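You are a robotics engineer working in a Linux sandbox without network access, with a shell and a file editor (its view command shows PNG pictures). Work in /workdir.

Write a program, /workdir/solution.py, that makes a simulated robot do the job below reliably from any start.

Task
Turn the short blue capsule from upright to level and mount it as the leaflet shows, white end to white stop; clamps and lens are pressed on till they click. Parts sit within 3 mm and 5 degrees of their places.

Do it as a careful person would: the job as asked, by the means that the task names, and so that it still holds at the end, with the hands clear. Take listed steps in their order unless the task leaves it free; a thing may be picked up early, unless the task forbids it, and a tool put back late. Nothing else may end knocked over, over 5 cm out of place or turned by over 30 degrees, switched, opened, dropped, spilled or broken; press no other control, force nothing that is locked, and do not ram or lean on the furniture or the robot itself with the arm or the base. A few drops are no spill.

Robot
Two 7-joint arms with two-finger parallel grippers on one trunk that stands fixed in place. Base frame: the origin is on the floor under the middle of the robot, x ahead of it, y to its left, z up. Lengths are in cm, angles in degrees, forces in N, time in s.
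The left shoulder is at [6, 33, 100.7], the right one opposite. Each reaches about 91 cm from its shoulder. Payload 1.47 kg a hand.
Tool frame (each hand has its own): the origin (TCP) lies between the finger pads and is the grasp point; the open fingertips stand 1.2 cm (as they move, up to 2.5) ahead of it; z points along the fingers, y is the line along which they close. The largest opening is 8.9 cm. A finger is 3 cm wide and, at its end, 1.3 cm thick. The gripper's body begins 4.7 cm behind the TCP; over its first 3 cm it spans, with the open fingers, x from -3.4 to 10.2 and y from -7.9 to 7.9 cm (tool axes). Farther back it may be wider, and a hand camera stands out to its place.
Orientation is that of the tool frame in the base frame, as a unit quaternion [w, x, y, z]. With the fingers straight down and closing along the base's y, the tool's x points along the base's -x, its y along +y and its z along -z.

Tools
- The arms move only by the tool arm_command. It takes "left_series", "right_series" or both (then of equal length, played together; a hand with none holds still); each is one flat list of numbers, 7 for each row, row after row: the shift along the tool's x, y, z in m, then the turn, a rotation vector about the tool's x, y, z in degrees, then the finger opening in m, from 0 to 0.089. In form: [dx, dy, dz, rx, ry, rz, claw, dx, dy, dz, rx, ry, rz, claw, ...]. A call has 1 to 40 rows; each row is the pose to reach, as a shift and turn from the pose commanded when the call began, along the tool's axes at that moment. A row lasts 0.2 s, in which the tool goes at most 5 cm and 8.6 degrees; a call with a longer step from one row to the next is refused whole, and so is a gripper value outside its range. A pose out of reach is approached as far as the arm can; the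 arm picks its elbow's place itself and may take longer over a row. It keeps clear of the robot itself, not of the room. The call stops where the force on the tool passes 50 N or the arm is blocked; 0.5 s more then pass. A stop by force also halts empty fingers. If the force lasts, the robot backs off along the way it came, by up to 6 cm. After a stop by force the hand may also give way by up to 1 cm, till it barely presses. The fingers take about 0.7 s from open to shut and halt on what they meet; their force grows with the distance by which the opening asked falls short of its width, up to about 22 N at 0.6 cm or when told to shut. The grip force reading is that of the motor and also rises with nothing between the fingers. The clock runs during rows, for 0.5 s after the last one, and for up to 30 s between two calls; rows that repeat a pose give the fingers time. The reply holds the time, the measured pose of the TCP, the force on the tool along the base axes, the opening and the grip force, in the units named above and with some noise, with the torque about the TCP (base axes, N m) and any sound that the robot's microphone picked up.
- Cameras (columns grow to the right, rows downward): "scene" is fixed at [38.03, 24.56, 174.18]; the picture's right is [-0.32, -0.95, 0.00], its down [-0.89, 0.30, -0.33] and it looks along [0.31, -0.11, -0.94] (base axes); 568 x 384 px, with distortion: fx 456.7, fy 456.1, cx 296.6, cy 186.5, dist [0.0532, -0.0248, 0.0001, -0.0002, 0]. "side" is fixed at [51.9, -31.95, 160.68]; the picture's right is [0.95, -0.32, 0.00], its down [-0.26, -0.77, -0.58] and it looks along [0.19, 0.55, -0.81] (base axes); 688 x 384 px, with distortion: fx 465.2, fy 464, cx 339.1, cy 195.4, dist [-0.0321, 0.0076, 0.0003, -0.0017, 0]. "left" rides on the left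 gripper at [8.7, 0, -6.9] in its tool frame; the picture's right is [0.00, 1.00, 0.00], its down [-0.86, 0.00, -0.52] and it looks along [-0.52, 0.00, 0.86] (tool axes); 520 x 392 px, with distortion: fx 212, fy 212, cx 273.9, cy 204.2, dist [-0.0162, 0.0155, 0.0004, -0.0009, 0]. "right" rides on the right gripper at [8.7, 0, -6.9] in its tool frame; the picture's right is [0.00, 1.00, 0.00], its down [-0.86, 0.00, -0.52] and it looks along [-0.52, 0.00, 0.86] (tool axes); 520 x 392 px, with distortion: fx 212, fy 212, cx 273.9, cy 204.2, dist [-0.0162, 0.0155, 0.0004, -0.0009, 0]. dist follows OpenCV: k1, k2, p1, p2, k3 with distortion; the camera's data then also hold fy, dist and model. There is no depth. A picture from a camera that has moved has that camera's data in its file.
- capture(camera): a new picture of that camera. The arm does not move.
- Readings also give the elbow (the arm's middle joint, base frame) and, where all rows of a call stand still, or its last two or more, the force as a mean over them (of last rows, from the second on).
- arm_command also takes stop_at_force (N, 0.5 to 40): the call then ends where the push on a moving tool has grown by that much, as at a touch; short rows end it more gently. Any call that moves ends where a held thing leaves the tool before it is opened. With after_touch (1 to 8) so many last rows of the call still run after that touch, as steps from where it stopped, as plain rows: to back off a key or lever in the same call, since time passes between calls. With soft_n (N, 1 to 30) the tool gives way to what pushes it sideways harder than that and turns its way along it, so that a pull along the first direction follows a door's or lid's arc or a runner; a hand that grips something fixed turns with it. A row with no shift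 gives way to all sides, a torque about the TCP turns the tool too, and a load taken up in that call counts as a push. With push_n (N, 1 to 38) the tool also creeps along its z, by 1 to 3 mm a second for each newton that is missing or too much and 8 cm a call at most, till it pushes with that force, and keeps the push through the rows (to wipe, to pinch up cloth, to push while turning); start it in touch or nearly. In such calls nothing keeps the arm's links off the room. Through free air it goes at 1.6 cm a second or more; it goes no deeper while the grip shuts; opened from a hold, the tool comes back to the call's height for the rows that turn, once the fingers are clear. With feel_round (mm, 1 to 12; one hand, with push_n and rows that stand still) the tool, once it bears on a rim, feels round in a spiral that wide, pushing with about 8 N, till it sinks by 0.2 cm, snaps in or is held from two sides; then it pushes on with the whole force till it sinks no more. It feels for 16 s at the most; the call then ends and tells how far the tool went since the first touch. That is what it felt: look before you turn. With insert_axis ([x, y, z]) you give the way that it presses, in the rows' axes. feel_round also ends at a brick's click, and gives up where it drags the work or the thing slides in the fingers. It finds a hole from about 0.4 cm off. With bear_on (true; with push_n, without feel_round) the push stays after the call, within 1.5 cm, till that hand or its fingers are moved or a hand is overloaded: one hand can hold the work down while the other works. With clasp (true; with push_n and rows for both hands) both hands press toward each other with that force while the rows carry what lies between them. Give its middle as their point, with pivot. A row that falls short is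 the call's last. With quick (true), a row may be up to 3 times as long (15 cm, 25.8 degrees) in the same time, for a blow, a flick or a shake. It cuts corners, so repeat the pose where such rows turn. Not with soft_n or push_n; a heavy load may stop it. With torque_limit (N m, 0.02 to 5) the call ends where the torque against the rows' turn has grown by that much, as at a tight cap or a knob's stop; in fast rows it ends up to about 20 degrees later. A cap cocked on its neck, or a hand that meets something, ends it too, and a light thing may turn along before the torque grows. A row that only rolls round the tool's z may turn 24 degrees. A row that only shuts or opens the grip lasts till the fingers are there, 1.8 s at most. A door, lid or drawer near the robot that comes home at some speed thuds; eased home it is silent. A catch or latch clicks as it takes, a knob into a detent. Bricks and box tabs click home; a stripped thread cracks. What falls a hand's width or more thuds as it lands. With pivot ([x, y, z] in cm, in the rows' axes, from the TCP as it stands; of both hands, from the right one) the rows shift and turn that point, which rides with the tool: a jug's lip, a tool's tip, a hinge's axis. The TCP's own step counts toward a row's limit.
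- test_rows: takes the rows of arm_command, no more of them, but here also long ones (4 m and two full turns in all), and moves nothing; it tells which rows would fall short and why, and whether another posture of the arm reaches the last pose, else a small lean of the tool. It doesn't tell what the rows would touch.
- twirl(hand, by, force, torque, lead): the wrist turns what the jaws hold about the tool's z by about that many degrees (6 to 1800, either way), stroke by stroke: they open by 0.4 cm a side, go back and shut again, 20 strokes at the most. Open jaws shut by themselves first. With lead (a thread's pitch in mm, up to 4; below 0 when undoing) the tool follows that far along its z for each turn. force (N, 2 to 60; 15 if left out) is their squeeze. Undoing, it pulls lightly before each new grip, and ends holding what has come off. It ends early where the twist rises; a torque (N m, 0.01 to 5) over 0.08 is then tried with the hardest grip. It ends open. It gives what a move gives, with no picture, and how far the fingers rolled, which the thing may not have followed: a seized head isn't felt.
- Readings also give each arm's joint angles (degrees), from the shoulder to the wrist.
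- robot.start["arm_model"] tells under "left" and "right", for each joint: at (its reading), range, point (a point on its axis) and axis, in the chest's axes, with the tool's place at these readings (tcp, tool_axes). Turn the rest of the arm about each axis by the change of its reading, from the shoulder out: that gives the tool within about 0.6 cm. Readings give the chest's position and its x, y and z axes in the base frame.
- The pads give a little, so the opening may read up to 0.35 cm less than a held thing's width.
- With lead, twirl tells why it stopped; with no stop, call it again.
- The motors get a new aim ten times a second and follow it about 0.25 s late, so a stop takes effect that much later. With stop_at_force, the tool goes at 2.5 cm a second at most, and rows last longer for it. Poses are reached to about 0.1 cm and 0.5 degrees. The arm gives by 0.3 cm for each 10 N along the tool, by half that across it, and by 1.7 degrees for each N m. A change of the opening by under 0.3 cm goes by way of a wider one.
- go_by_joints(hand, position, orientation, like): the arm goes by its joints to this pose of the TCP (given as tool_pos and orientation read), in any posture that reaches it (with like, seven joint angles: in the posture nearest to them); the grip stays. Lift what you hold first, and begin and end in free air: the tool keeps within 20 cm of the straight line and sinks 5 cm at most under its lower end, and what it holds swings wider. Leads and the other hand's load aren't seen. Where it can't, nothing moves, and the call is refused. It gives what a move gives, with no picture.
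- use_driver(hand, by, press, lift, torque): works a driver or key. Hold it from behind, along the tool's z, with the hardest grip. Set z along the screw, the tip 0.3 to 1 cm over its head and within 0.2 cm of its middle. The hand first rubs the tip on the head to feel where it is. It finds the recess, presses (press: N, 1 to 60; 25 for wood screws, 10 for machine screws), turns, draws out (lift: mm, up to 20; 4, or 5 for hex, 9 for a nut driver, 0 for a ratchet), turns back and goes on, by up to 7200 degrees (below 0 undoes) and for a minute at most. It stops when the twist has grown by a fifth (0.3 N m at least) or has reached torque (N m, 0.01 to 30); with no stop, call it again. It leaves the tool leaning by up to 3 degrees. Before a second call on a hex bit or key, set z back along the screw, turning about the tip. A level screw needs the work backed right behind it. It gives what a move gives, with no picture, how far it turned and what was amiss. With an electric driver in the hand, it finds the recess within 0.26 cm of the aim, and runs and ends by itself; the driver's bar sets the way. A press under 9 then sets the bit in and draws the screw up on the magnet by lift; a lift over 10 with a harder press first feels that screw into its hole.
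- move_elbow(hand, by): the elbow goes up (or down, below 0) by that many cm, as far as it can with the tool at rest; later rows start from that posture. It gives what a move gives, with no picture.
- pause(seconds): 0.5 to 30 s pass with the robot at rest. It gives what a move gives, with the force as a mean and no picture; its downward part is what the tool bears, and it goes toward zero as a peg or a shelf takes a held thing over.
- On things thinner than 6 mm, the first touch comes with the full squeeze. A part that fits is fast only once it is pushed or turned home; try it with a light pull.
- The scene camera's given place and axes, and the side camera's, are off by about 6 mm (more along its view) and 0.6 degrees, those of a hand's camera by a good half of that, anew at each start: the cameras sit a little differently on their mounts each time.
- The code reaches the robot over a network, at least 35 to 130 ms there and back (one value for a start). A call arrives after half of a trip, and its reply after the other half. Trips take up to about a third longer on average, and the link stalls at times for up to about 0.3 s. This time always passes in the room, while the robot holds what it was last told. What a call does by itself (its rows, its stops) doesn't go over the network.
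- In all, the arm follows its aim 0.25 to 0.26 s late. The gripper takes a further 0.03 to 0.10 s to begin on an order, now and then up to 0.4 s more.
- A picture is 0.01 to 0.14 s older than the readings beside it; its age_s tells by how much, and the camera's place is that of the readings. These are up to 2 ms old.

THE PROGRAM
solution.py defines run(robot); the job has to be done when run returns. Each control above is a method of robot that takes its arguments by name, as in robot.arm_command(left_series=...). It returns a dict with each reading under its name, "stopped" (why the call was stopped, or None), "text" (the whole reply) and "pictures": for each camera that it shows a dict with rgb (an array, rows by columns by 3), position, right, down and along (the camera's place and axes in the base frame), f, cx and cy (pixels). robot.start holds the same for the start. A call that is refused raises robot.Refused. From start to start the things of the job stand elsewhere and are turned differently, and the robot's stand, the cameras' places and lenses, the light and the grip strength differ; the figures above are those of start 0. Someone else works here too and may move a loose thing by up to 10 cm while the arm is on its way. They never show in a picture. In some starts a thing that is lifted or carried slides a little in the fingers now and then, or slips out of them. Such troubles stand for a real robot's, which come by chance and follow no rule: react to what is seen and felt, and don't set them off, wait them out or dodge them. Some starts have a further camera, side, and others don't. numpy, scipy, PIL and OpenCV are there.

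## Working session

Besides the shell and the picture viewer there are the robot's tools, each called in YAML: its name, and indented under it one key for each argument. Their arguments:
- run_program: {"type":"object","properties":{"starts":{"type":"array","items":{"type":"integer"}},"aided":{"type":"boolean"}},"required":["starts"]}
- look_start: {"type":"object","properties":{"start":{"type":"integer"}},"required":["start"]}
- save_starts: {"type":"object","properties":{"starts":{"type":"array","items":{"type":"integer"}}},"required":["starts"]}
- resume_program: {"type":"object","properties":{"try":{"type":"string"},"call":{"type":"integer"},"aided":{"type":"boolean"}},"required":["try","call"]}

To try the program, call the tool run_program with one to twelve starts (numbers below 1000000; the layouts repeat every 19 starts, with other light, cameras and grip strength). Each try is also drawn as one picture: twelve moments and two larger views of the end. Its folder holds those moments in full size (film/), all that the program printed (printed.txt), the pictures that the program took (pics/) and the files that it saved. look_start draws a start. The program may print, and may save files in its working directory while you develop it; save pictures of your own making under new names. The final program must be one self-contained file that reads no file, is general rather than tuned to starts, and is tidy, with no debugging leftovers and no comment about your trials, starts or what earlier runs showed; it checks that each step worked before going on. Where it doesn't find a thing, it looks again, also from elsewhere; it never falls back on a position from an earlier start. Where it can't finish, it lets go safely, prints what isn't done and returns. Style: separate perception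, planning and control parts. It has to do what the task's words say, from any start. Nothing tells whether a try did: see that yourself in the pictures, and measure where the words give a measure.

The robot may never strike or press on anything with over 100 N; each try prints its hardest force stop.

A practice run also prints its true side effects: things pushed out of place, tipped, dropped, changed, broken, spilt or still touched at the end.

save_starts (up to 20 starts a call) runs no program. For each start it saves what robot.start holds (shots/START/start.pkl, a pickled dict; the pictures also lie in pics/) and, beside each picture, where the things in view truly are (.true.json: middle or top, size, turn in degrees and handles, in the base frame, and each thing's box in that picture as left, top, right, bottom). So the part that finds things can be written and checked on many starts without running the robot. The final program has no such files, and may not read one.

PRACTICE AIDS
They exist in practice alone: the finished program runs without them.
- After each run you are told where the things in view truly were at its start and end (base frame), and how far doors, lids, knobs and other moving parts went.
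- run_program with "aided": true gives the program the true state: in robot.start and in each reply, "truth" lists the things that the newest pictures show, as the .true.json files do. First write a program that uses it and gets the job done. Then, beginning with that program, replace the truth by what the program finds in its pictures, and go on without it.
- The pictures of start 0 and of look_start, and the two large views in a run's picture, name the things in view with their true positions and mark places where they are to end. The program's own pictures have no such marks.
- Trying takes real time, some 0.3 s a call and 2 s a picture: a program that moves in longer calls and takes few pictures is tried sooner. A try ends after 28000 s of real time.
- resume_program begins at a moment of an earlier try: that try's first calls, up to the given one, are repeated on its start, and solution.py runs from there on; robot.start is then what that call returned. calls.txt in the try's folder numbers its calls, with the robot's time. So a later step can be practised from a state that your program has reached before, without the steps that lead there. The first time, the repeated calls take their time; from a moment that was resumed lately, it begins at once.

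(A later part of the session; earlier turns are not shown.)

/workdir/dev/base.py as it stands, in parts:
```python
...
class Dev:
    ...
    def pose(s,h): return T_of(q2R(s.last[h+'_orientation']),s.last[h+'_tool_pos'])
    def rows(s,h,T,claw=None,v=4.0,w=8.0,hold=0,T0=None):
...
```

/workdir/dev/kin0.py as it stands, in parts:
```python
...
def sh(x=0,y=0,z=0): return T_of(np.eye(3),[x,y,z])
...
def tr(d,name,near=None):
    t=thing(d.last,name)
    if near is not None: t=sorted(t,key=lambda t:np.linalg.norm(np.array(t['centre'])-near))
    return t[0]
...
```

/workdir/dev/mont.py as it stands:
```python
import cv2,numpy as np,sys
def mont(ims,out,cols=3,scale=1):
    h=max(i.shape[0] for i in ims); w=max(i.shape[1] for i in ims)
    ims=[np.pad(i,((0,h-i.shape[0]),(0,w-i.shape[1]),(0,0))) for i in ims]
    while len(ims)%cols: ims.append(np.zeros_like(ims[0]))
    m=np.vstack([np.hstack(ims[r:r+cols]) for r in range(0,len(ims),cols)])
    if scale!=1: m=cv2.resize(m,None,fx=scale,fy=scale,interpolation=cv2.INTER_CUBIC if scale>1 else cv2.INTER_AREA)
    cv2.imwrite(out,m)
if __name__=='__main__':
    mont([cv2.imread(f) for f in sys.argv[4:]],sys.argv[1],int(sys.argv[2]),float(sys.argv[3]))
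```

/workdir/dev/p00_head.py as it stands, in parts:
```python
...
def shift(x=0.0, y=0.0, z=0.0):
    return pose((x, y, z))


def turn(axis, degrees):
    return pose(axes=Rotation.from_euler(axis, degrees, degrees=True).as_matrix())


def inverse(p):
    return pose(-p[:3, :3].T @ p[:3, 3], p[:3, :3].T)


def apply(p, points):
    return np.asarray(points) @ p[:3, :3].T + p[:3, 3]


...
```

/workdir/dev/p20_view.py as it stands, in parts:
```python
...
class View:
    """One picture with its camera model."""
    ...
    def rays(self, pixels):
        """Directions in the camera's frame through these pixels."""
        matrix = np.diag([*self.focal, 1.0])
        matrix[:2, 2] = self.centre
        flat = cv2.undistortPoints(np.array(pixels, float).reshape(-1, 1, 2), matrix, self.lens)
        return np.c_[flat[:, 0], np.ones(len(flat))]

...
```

View /workdir/m1.png

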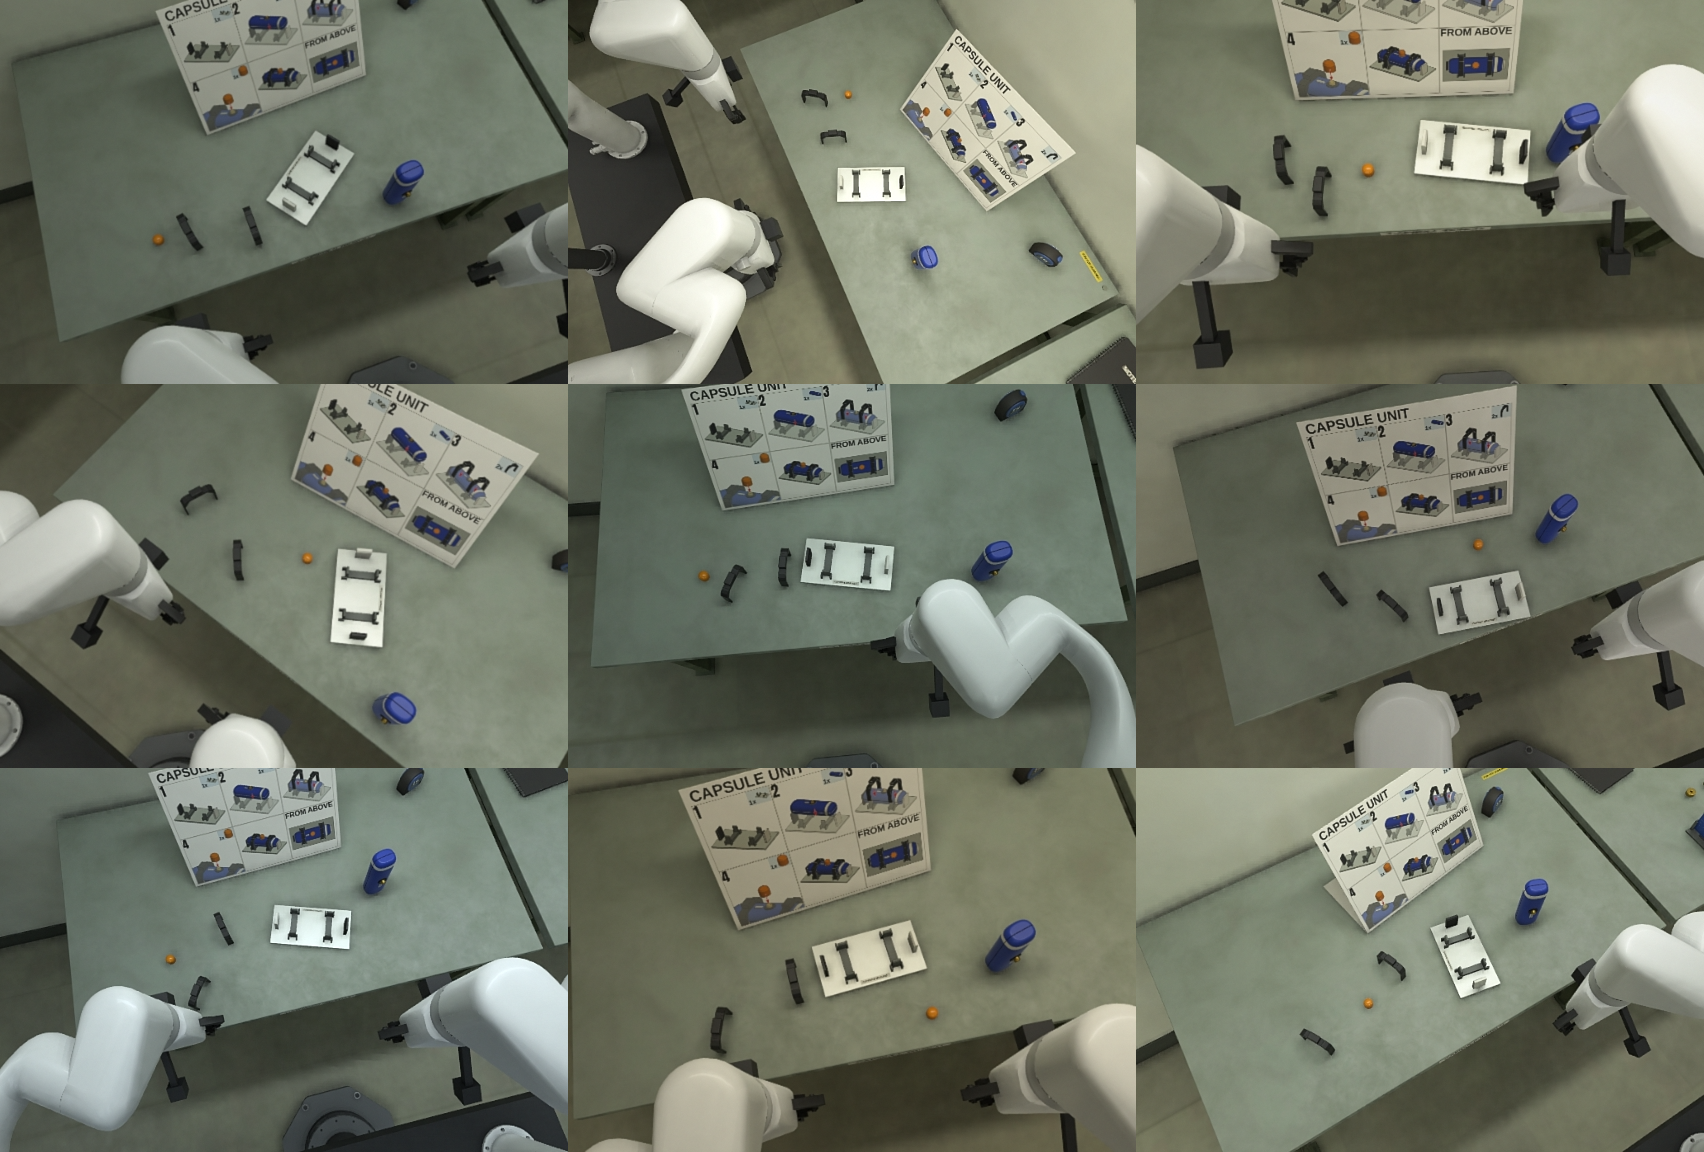

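View /workdir/m2.png

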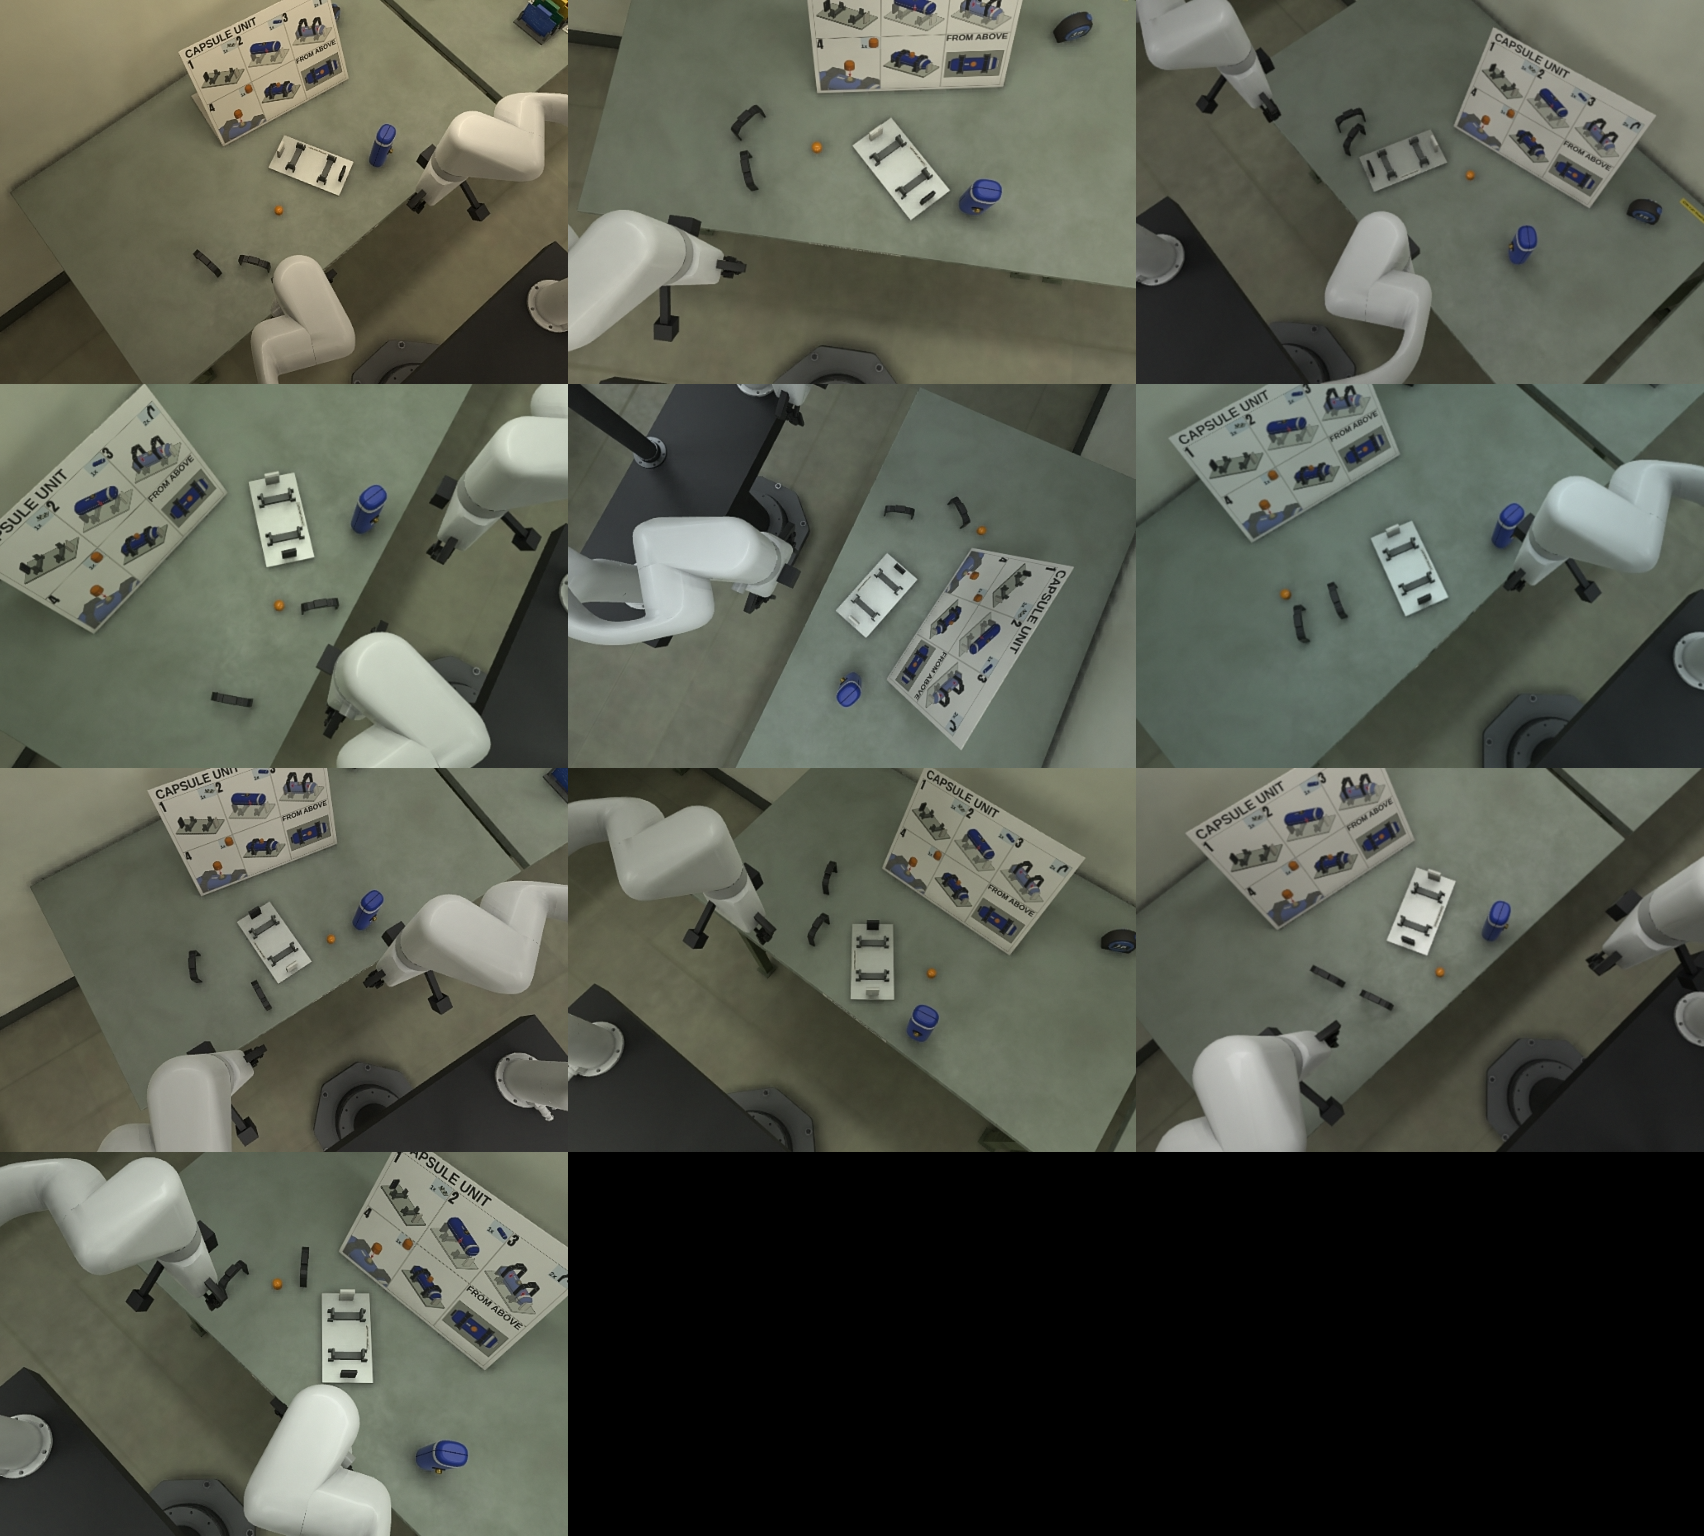

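```bash
cd /workdir; for r in 009 011 012; do echo == $r; cut -c1-260 runs/${r}_start13/printed.txt | tail -70; done; cat dev/e8.py; sed -n 28,46p runs/009_start13/calls.txt | cut -c1-150
```

```text
== 009
move left [59.  13.3 82.6] err [-0.05  0.09  0.08] [-0.07 -0.09 -0.07] stop None F [-1.2, -0.3, 0.1] w 5.0 0.0 q [37.1, 28.6, -19.0, 104.1, 11.9, 49.2, 120.5] []
move left [59.  13.3 82.6] err [ 0.   -0.02  0.05] [-0.13 -0.19 -0.07] stop None F [-0.3, 0.0, 0.2] w 5.0 0.0 q [37.1, 28.8, -18.9, 103.9, 11.9, 49.1, 120.5] []
move left [59.   13.28 82.65] err [0.   0.   0.01] [ 0. -0. -0.] stop None F [0.3, 0.1, -0.3] w 2.79 28.2 q [37.1, 28.8, -18.9, 104.0, 11.9, 49.1, 120.5] []
   truth [('bracket', [63.0, -9.2, 76.6], -107.0, 0), ('capsule', [63.0, -9.2, 78.5], -107.0, 0), ('clamp', [73.5, 20.0, 77.5], -129.0, 0), ('clamp', [59.0, 13.3, 77.5], -72.0, 0), ('lens', [81.3, 18.8, 75.1], -56.0, 0)]
move left [59.   13.28 92.66] err [-0.04  0.    0.03] [ 0. -0. -0.] stop None F [-0.8, -0.3, -0.5] w 2.79 27.8 q [38.0, 21.4, -20.6, 97.4, 8.3, 62.6, 122.9] []
   truth [('bracket', [63.0, -9.2, 76.6], -107.0, 0), ('capsule', [63.0, -9.2, 78.5], -107.0, 0), ('clamp', [73.5, 20.0, 77.5], -129.0, 0), ('clamp', [59.1, 13.4, 87.5], -72.0, 0), ('lens', [81.3, 18.8, 75.1], -56.0, 0)]
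goj left [64.34 -4.8  93.2 ] err [-0.02 -0.08 -0.05] stop None q [36.4, 56.0, -9.5, 38.8, 7.9, 85.7, 103.6] 55.7
   truth [('bracket', [63.0, -9.2, 76.6], -107.0, 0), ('capsule', [63.0, -9.2, 78.5], -107.0, 0), ('clamp', [73.5, 20.0, 77.5], -129.0, 0), ('clamp', [64.3, -4.7, 88.1], -107.0, 0), ('lens', [81.3, 18.8, 75.1], -56.0, 0)]
move left [64.34 -4.8  87.4 ] err [0.1  0.13 0.01] [0.12 0.23 0.41] stop None F [-0.2, 0.4, 0.0] w 2.79 27.7 q [37.4, 54.5, -9.5, 50.9, 8.0, 75.3, 102.5] []
move left [64.34 -4.8  87.4 ] err [-0.06 -0.01  0.07] [-0.21 -0.3  -0.17] stop None F [-0.3, -1.0, -0.2] w 2.79 28.1 q [37.5, 53.8, -9.5, 52.1, 8.2, 74.3, 102.9] []
move left [64.34 -4.8  87.4 ] err [ 0.08 -0.01  0.  ] [ 0.18  0.14 -0.17] stop None F [-0.3, -0.2, 0.2] w 2.79 28.1 q [37.4, 54.9, -9.6, 50.4, 8.0, 75.4, 103.0] []
   truth [('bracket', [63.0, -9.2, 76.6], -107.0, 0), ('capsule', [63.0, -9.2, 78.5], -107.0, 0), ('clamp', [73.5, 20.0, 77.5], -129.0, 0), ('clamp', [64.4, -4.7, 82.3], -107.0, 0), ('lens', [81.3, 18.8, 75.1], -56.0, 0)]
move left [64.34 -4.8  82.7 ] err [-0.13  0.05  0.82] [ 0.09  0.07 -0.17] stop stopped in row 14 (left hand): the force on the tool changed by as much as was asked; the commanded pose now lies on the row's line, as far along as the tool got F [-0.2, 0.1, -0.7]
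   truth [('bracket', [63.0, -9.2, 76.6], -107.0, 0), ('capsule', [63.0, -9.2, 78.5], -107.0, 0), ('clamp', [73.5, 20.0, 77.5], -129.0, 0), ('clamp', [64.3, -4.7, 78.4], -107.0, 0), ('lens', [81.3, 18.8, 75.1], -56.0, 0)]
left [64.21, -4.75, 83.52] F [-0.1, 0.7, 2.1] M [-0.05, 0.0, 0.0] w 2.79 None [] []
[64.3, -4.7, 78.4] [63.0, -9.2, 76.6]
left [64.21, -4.76, 83.52] F [-2.6, 2.0, 5.5] M [0.03, 0.04, 0.01] w 2.79 None [] []
[64.3, -4.7, 78.4] [63.0, -9.2, 76.6]
left [64.22, -4.76, 83.52] F [-2.8, 2.4, 8.0] M [0.04, 0.1, -0.01] w 2.79 None [] []
[64.3, -4.7, 78.4] [63.0, -9.2, 76.6]
left [64.22, -4.76, 83.52] F [-5.0, 3.1, 9.6] M [0.09, 0.14, 0.02] w 2.79 None [] []
[64.3, -4.7, 78.4] [63.0, -9.2, 76.6]
left [64.22, -4.76, 83.52] F [-6.5, 5.2, 13.1] M [0.13, 0.2, 0.02] w 2.79 None [] []
[64.3, -4.8, 78.4] [63.0, -9.2, 76.6]
left [64.23, -4.76, 83.51] F [-6.4, 4.3, 16.3] M [0.15, 0.23, 0.01] w 2.79 None [] []
[64.3, -4.8, 78.4] [63.0, -9.2, 76.6]
left [64.23, -4.76, 83.51] F [-8.7, 5.5, 18.5] M [0.14, 0.31, 0.0] w 2.79 None [] []
[64.3, -4.8, 78.4] [63.0, -9.2, 76.6]
left [64.23, -4.77, 83.51] F [-9.3, 7.3, 21.2] M [0.21, 0.34, -0.01] w 2.79 None [] []
[64.3, -4.8, 78.4] [63.0, -9.2, 76.6]
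left [64.24, -4.77, 83.51] F [-11.9, 7.4, 23.0] M [0.24, 0.4, -0.01] w 2.79 None [] []
[64.3, -4.8, 78.4] [63.0, -9.2, 76.6]
left [64.24, -4.77, 83.51] F [-12.0, 8.4, 27.1] M [0.27, 0.47, 0.01] w 2.79 None [] []
[64.3, -4.8, 78.4] [63.0, -9.2, 76.6]
left [64.25, -4.78, 83.51] F [-14.1, 8.9, 28.8] M [0.34, 0.44, 0.01] w 2.79 None [] []
[64.3, -4.8, 78.4] [63.0, -9.2, 76.6]
left [64.25, -4.78, 83.51] F [-14.9, 11.2, 29.5] M [0.32, 0.5, 0.03] w 2.79 None [] []
[64.3, -4.8, 78.4] [63.0, -9.2, 76.6]
left [64.26, -4.79, 83.48] F [-16.3, 11.7, 33.9] M [0.29, 0.52, -0.04] w 2.79 None [] []
[64.3, -4.8, 78.4] [63.0, -9.2, 76.6]
left [64.38, -4.8, 83.64] F [-15.7, 9.8, 28.7] M [0.31, 0.44, -0.01] w 2.79 None [] []
[64.3, -4.8, 78.4] [63.0, -9.2, 76.6]
left [64.38, -4.81, 83.64] F [-10.7, 8.1, 25.1] M [0.24, 0.4, 0.01] w 2.79 None [] []
[64.3, -4.8, 78.4] [63.0, -9.2, 76.6]
left [64.38, -4.81, 83.64] F [-8.3, 6.7, 21.1] M [0.23, 0.33, -0.03] w 2.79 None [] []
[64.3, -4.8, 78.4] [63.0, -9.2, 76.6]
left [64.38, -4.81, 83.64] F [-7.5, 5.0, 17.4] M [0.12, 0.23, -0.03] w 2.79 None [] []
[64.3, -4.8, 78.4] [63.0, -9.2, 76.6]
left [64.38, -4.81, 83.64] F [-6.7, 4.5, 12.9] M [0.12, 0.17, 0.01] w 2.79 None [] []
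[64.3, -4.8, 78.4] [63.0, -9.2, 76.6]
left [64.38, -4.81, 83.64] F [-5.5, 3.5, 10.2] M [0.05, 0.03, 0.03] w 2.79 None [] []
[64.3, -4.8, 78.4] [63.0, -9.2, 76.6]
left [64.38, -4.81, 83.64] F [-2.2, 1.6, 5.6] M [0.01, -0.01, -0.03] w 2.79 None [] []
[64.3, -4.8, 78.4] [63.0, -9.2, 76.6]
left [64.37, -4.82, 83.64] F [1.5, 1.2, 2.3] M [0.02, -0.15, -0.01] w 2.79 None [] []
[64.3, -4.8, 78.4] [63.0, -9.2, 76.6]
left [64.28, -4.89, 83.55] F [0.6, 0.2, -3.9] M [-0.02, -0.09, 0.2] w 2.79 None [] []
[64.3, -4.8, 78.4] [63.0, -9.2, 76.6]
== 011
None
83.76 [-0.1, -0.4, -0.1] None 78.7 78.5 0 76.6 0
83.98 [-0.3, 0.0, 0.1] None 78.9 78.5 0 76.6 0
84.12 [-0.4, -0.5, 0.5] None 79.0 78.5 0 76.6 0
84.2 [-0.3, 0.9, -0.5] None 79.1 78.5 0 76.6 0
84.38 [-0.2, 0.7, -0.1] None 79.3 78.5 0 76.6 0
84.62 [0.3, 0.8, 0.0] None 79.4 78.5 0 76.6 0
84.63 [0.0, 0.0, -0.2] None 79.6 78.5 0 76.6 0
84.86 [0.1, -0.5, 0.3] None 79.8 78.5 0 76.6 0
84.93 [0.3, -0.4, 0.4] None 79.9 78.5 0 76.6 0
85.2 [-0.9, 0.7, 0.5] None 80.1 78.5 0 76.6 0
85.3 [0.6, -0.5, 0.3] None 80.2 78.5 0 76.6 0
85.52 [-0.1, -0.1, -0.1] None 80.3 78.5 0 76.6 0
85.58 [0.5, 0.2, -0.4] None 80.5 78.5 0 76.6 0
85.7 [0.5, 0.8, -0.3] None 80.6 78.5 0 76.6 0
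== 012
None
83.59 [0.5, 0.7, -5.2] None 78.6 78.6 0 76.7 0
83.81 [0.6, -0.2, -6.3] None 78.7 78.7 1 76.8 1
83.99 [0.0, -0.7, -6.3] None 78.9 78.9 1 77.0 1
84.16 [0.0, -0.5, -6.3] None 79.0 79.0 1 77.1 1
84.34 [-0.3, 0.3, -6.6] None 79.2 79.2 1 77.3 1
84.37 [-0.5, 0.7, -5.4] None 79.3 79.3 1 77.4 1
84.56 [-0.7, 0.7, -6.4] None 79.5 79.5 1 77.5 1
84.75 [-0.9, 0.4, -6.0] None 79.6 79.6 1 77.7 1
84.88 [-0.2, 0.1, -6.9] None 79.8 79.8 1 77.8 1
85.01 [-0.1, 0.5, -6.1] None 79.9 79.8 1 77.9 1
85.19 [0.4, -0.2, -6.2] None 80.1 80.0 1 78.1 1
85.42 [-0.2, -0.6, -6.4] None 80.2 80.2 2 78.2 2
85.42 [0.4, 0.1, -6.4] None 80.3 80.2 2 78.3 2
85.65 [0.7, -0.5, -5.3] None 80.5 80.4 2 78.5 2
def run(robot):
    d=Dev(robot); h='left'; d.claw[h]=0.0; print(robot.start.get('heard'))
    for i in range(14):
        r=robot.arm_command(left_series=d.rows(h,sh(0,0,0.15)@d.pose(h),hold=3)); d.last=r
        print(r[h+'_tool_pos'][2],r[h+'_wrist_force'],r.get('heard'),tr(d,'clamp',[63,-9,77])['centre'][2],tr(d,'blue')['centre'][2],tr(d,'blue')['tilt'],tr(d,'bracket')['centre'][2],tr(d,'bracket')['tilt'])
28 45.2 s go_by_joints
29 46.6 s arm_command
30 48.4 s arm_command
31 49.5 s arm_command
32 49.6 s capture
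33 51.7 s arm_command
34 51.9 s capture
35 53.5 s arm_command
36 53.7 s capture
37 55.7 s go_by_joints
38 55.9 s capture
39 57.3 s arm_command
40 58.4 s arm_command
41 59.5 s arm_command
42 59.6 s capture
43 63.1 s arm_command
44 63.3 s capture
45 64.8 s arm_command
46 66.2 s arm_command
```

```bash
cd /workdir/dev; cat > e9.py <<'E'
def run(robot):
    d=Dev(robot); h='left'; d.claw[h]=0.0; print(robot.start.get('heard'))
    def rep(tag,r):
        d.last=r
        print(tag,r['clock'],r[h+'_tool_pos'],r[h+'_wrist_force'],r.get(h+'_mean force'),r.get('heard'),'clamp',tr(d,'clamp',[63,-9,77])['centre'],'br',tr(d,'bracket')['centre'],r['stopped'] and r['stopped'][:90],[l for l in r['text'].split('\n') if not l.startswith(('left_','right_','chest','clock','right joints','left joints','stopped'))])
    for F in(3,6,9,12,16,20,25,30):
        rep('push %d'%F,robot.arm_command(left_series=[0,0,0,0,0,0,0]*12,push_n=F,insert_axis=[0,0,1]))
        rep('  rest',robot.arm_command(left_series=[0,0,0,0,0,0,0]*3))
        rep('  pull',robot.arm_command(left_series=d.rows(h,sh(0,0,0.5+F/15)@d.pose(h),v=0.15,hold=3)))
        if d.last[h+'_wrist_force'][2]<-3: break
        rep('  down',robot.arm_command(left_series=d.rows(h,sh(0,0,-2-F/15)@d.pose(h),v=0.2),stop_at_force=2))
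E
cat base.py kin0.py e9.py > ../solution.py
```

```text
(no output)
```

resume_program:
  try: "009_start13"
  call: 43
  aided: true

```text
start 13: the program ran to its end; ended at 78 s after 7 calls; force stops 0; side effects: cm strap1 is still touched; picture: runs/013_start13/film.png
truly, at the start (base frame, cm): capsule bracket middle [63.0, -9.2, 76.6], turned -107.0 degrees; short blue capsule middle [66.1, -32.4, 82.5], turned 158.0 degrees; black strap clamp middle [73.5, 20.0, 77.5], turned -129.0 degrees; black strap clamp middle [59.0, 13.3, 77.5], turned -72.0 degrees; orange lens middle [81.3, 18.8, 75.1], turned -56.0 degrees
truly, at the end (base frame, cm): capsule bracket middle [62.9, -9.1, 76.7], turned -107.0 degrees; short blue capsule middle [62.9, -9.1, 78.6], turned -107.0 degrees; black strap clamp middle [73.5, 20.0, 77.5], turned -129.0 degrees; black strap clamp middle [64.2, -4.7, 78.6], turned -107.0 degrees; orange lens middle [81.3, 18.8, 75.1], turned -56.0 degrees; leaflet middle [87.2, -8.8, 87.3], turned -99.0 degrees
None
push 3 66.2 [64.33, -4.89, 83.58] [-0.7, 0.8, 3.3] [-0.52, 0.34, 2.72] None clamp [64.3, -4.8, 78.5] br [63.0, -9.2, 76.6] None []
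  rest 67.5 [64.33, -4.89, 83.58] [-0.2, 0.3, 4.4] [-0.58, 0.71, 3.35] None clamp [64.3, -4.8, 78.5] br [63.0, -9.2, 76.6] None []
  pull 69.8 [64.23, -4.76, 84.1] [0.0, 0.4, -0.7] [-0.12, -0.08, -0.42] None clamp [64.3, -4.8, 79.0] br [63.0, -9.2, 76.6] None []
  down 71.5 [64.25, -4.84, 83.52] [-0.3, 0.4, -2.0] None snap clamp [64.3, -4.7, 78.4] br [63.0, -9.2, 76.6] stopped in row 5 (left hand): the force on the tool changed by as much as was asked; the c ['heard: snap']
push 6 74.5 [64.26, -4.84, 83.52] [-4.0, 1.6, 5.8] [-3.11, 2.2, 5.48] None clamp [64.3, -4.7, 78.4] br [63.0, -9.2, 76.6] None []
  rest 75.8 [64.26, -4.84, 83.52] [-3.8, 1.8, 6.3] [-3.26, 2.1, 6.26] None clamp [64.3, -4.7, 78.4] br [63.0, -9.2, 76.6] None []
  pull 78.2 [64.22, -4.84, 83.67] [0.4, 0.2, -6.6] [-0.2, -0.07, -6.09] None clamp [64.2, -4.7, 78.6] br [62.9, -9.1, 76.7] None []
```

```bash
cd /workdir/dev; grep -n "snap" ../runs/009_start13/printed.txt | cut -c250-500; cat > e9.py <<'E'
def run(robot):
    d=Dev(robot); h='left'; d.claw[h]=0.0; print(robot.start.get('heard'),robot.start[h+'_tool_pos'])
    def rep(tag,r):
        d.last=r
        print(tag,r['clock'],r[h+'_tool_pos'],r[h+'_wrist_force'],r.get(h+'_mean force'),r.get('heard'),'clamp',tr(d,'clamp',[63,-9,77])['centre'],'br',tr(d,'bracket')['centre'],r['stopped'] and r['stopped'][:90],[l for l in r['text'].split('\n') if not l.startswith(('left_','right_','chest','clock','right joints','left joints','stopped'))])
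    for F in(2,3,4,5,6,7,8,10,12,16,20,25,30):
        rep('push %d'%F,robot.arm_command(left_series=[0,0,0,0,0,0,0]*12,push_n=F,insert_axis=[0,0,1]))
        if d.last.get('heard'): break
    for i in range(6):
        rep('  pull',robot.arm_command(left_series=d.rows(h,sh(0,0,0.2)@d.pose(h),v=0.15,hold=3)))
    rep('  down',robot.arm_command(left_series=d.rows(h,sh(0,0,-2)@d.pose(h),v=0.2),stop_at_force=8))
    rep('push',robot.arm_command(left_series=[0,0,0,0,0,0,0]*12,push_n=20,insert_axis=[0,0,1],soft_n=3))
    rep('  pull',robot.arm_command(left_series=d.rows(h,sh(0,0,3)@d.pose(h),v=0.1),stop_at_force=23))
E
cat base.py kin0.py e9.py > ../solution.py
```

```text
.2, 0.1, -0.7] w 2.79 28.0 q [37.8, 55.7, -9.4, 55.2, 8.3, 69.7, 102.8] ['heard: snap', "stopped in row 14 (left hand): the force on the tool changed by as much as was asked; the commanded pose now lies on the row's line, as far along as the tool got"
```

resume_program:
  try: "009_start13"
  call: 43
  aided: true

```text
start 13: the program ran to its end; ended at 95 s after 12 calls; force stops 0; side effects: cm strap1 is still touched; picture: runs/014_start13/film.png
truly, at the start (base frame, cm): capsule bracket middle [63.0, -9.2, 76.6], turned -107.0 degrees; short blue capsule middle [66.1, -32.4, 82.5], turned 158.0 degrees; black strap clamp middle [73.5, 20.0, 77.5], turned -129.0 degrees; black strap clamp middle [59.0, 13.3, 77.5], turned -72.0 degrees; orange lens middle [81.3, 18.8, 75.1], turned -56.0 degrees
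truly, at the end (base frame, cm): capsule bracket middle [62.6, -8.7, 77.6], turned -106.0 degrees; short blue capsule middle [62.7, -8.7, 79.5], turned -106.0 degrees; black strap clamp middle [73.5, 20.0, 77.5], turned -129.0 degrees; black strap clamp middle [64.0, -4.3, 79.5], turned -107.0 degrees; orange lens middle [81.3, 18.8, 75.1], turned -56.0 degrees; leaflet middle [87.2, -8.8, 87.3], turned -99.0 degrees
None [64.32, -4.89, 83.6]
push 2 66.2 [64.31, -4.88, 83.6] [0.0, 0.3, 0.6] [0.01, 0.01, 1.75] None clamp [64.3, -4.8, 78.6] br [63.0, -9.2, 76.6] None []
push 3 69.3 [64.33, -4.89, 83.58] [-0.1, 0.3, 4.5] [-0.38, 0.49, 2.76] None clamp [64.3, -4.8, 78.5] br [63.0, -9.2, 76.6] None []
push 4 72.4 [64.24, -4.75, 83.54] [-1.4, 1.4, 3.1] [-0.83, 0.54, 3.54] snap clamp [64.3, -4.7, 78.4] br [63.0, -9.2, 76.6] None ['heard: snap']
  pull 74.0 [64.24, -4.75, 83.54] [0.1, 0.0, -0.3] [0.25, -0.11, 0.63] None clamp [64.3, -4.7, 78.4] br [63.0, -9.2, 76.6] None []
  pull 75.7 [64.16, -4.92, 83.58] [-0.1, -0.4, -5.6] [0.28, -0.38, -5.06] None clamp [64.3, -4.7, 78.5] br [63.0, -9.1, 76.7] None []
  pull 77.3 [64.26, -4.8, 83.83] [0.1, -0.4, -6.0] [0.07, 0.03, -5.98] None clamp [64.3, -4.6, 78.7] br [63.0, -9.0, 76.8] None []
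  pull 79.0 [64.22, -4.81, 84.06] [0.9, -0.6, -6.5] [-0.05, 0.0, -6.52] None clamp [64.3, -4.6, 78.8] br [63.0, -9.0, 76.9] None []
  pull 80.7 [64.24, -4.88, 84.27] [-0.1, -0.2, -6.0] [-0.13, 0.13, -6.44] None clamp [64.3, -4.7, 79.1] br [63.0, -9.1, 77.1] None []
  pull 82.3 [64.25, -4.88, 84.41] [0.4, -0.1, -6.5] [0.28, -0.12, -6.1] None clamp [64.3, -4.6, 79.2] br [63.0, -9.0, 77.3] None []
  down 84.8 [64.3, -4.74, 83.59] [2.0, 1.3, -1.9] None None clamp [64.4, -4.6, 78.4] br [63.0, -9.0, 76.6] stopped in row 9 (left hand): the force on the tool changed by as much as was asked; the c []
push 87.8 [64.29, -4.74, 83.58] [0.0, 1.0, 19.9] [-1.84, 3.29, 16.54] None clamp [64.4, -4.6, 78.4] br [63.0, -9.1, 76.6] None []
  pull 94.5 [64.02, -4.32, 84.62] [-0.5, 0.5, -6.2] None None clamp [64.0, -4.2, 79.5] br [62.7, -8.6, 77.6] None []
```

```bash
cd /workdir/dev; python3 - <<'E'
import pickle,numpy as np
for f in('br','ca'):
    r=pickle.load(open(f+'.pkl','rb')); print({k:round(float(v),2) for k,v in r[0].items()}); print(r[1].round(2), r[2].round(2))
import sys,cv2
from mont import mont
ims=[]
for run,idx in(('006_start13',range(0,12)),):
    L=pickle.load(open(f'../runs/{run}/log.pkl','rb'))
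    ims+=[L[i]['pic']['rgb'][...,::-1] for i in idx if i<len(L)]
L=pickle.load(open(f'../runs/009_start13/log.pkl','rb')); ims+=[l['pic']['rgb'][...,::-1] for l in L][:6]
print(len(ims))
mont(ims[:16],'../m1.png',4)
E
```

```text
{'px': 10.44, 'py': 5.46, 'pt': 0.6, 'sx': 4.6, 'sw': 0.79, 'sh': 1.61, 'ci': 2.84, 'co': 3.43, 'ch': 4.17, 'cc': 0.3, 'cci': 0.22, 'cco': 0.22, 'li': 0.86, 'lo': 1.22, 'ly0': 3.01, 'ly1': 4.18, 'lh': 2.22, 'lc': 0.28, 'lcx': 0.25, 'ti': 8.61, 'to': 9.37, 'tw': 1.58, 'th': 5.02, 'tc': 0.44, 'tcx': 0.27}
[[-0.28  0.96  0.   62.9 ]
 [-0.96 -0.28  0.   -9.2 ]
 [ 0.    0.    1.   73.95]
 [ 0.    0.    0.    1.  ]] [-0.   -0.27 -0.08 -0.16 -0.07 -0.08]
{'a': 2.72, 'b': 2.13, 'n': 2.76, 'L': 8.45, 'e': 2.12, 'sa': 0.68, 'sb': 0.68, 'm': 1.99, 'sr': 0.54, 'sh': 3.0, 'sc': 0.12, 'sct': 0.3, 'cr': 1.19, 'chh': 2.33}
[[ -0.    -0.31  -0.95  62.7 ]
 [ -0.     0.95  -0.31 -22.94]
 [  1.    -0.    -0.    82.5 ]
 [  0.     0.     0.     1.  ]] [ 0.44 -0.07 -0.4  -0.6   0.25  0.05]
17
```

View /workdir/m1.png

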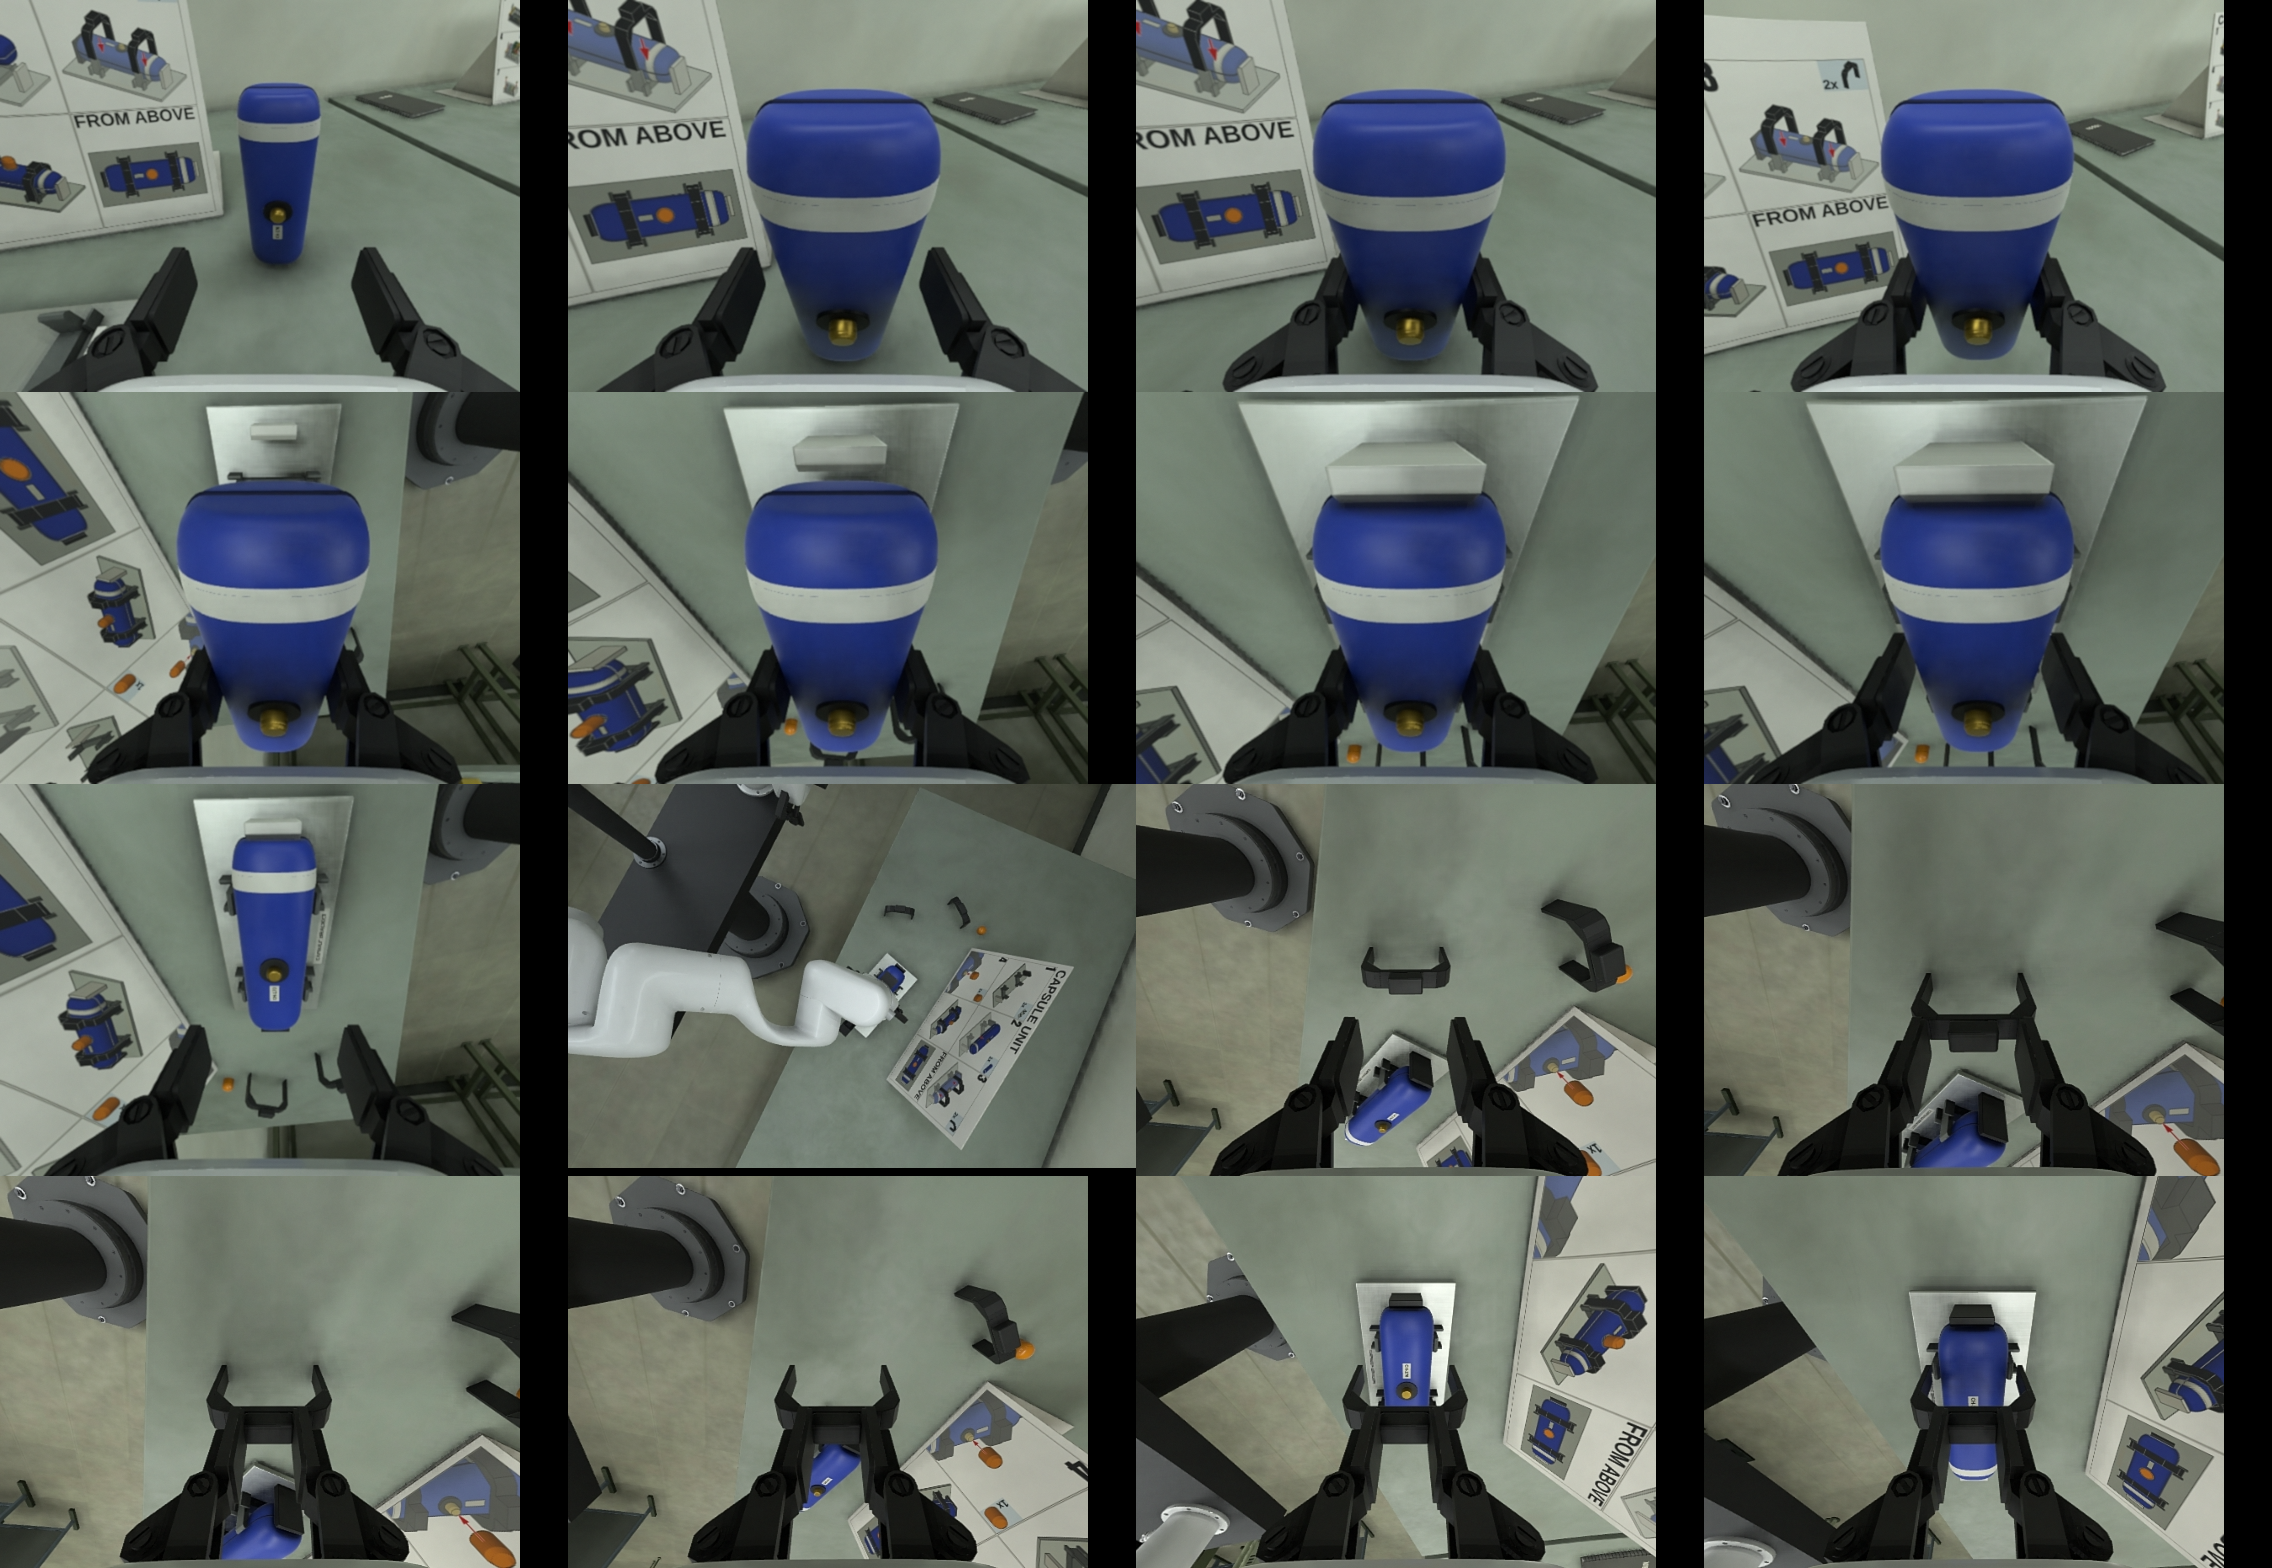

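```bash
cd /workdir/dev; cat > t.py <<'E'
exec(open('sfit.py').read())
d=pickle.load(open('../shots/13/start.pkl','rb')); v=View('scene',d['pictures']['scene'])
X=shift(87.2,-8.8,74)@turn('z',-99)
for px,z in(((506,183),100.5),((394,364),100.5),((400,164),74),((319,300),74)):
    r=v.rays([px])[0]@v.given[:3,:3].T; p=v.given[:3,3]+r*(z-v.given[2,3])/r[2]; print(p,apply(inverse(X),p))
ims=[]
for s,c in((13,'side'),(8,'side'),(8,'scene'),(9,'side'),(11,'side'),(4,'side')):
    d=pickle.load(open(f'../shots/{s}/start.pkl','rb')); ims.append(d['pictures'][c]['rgb'][...,::-1])
mont(ims,'../m1.png',3)
E
python3 t.py
```

```text
[ 95.662  12.066 100.5  ] [-21.933   5.094  26.5  ]
[ 89.711 -29.299 100.5  ] [19.854  5.686 26.5  ]
[79.782 13.836 74.   ] [-21.196 -10.868   0.   ]
[ 75.383 -28.595  74.   ] [21.4   -8.575  0.   ]
```

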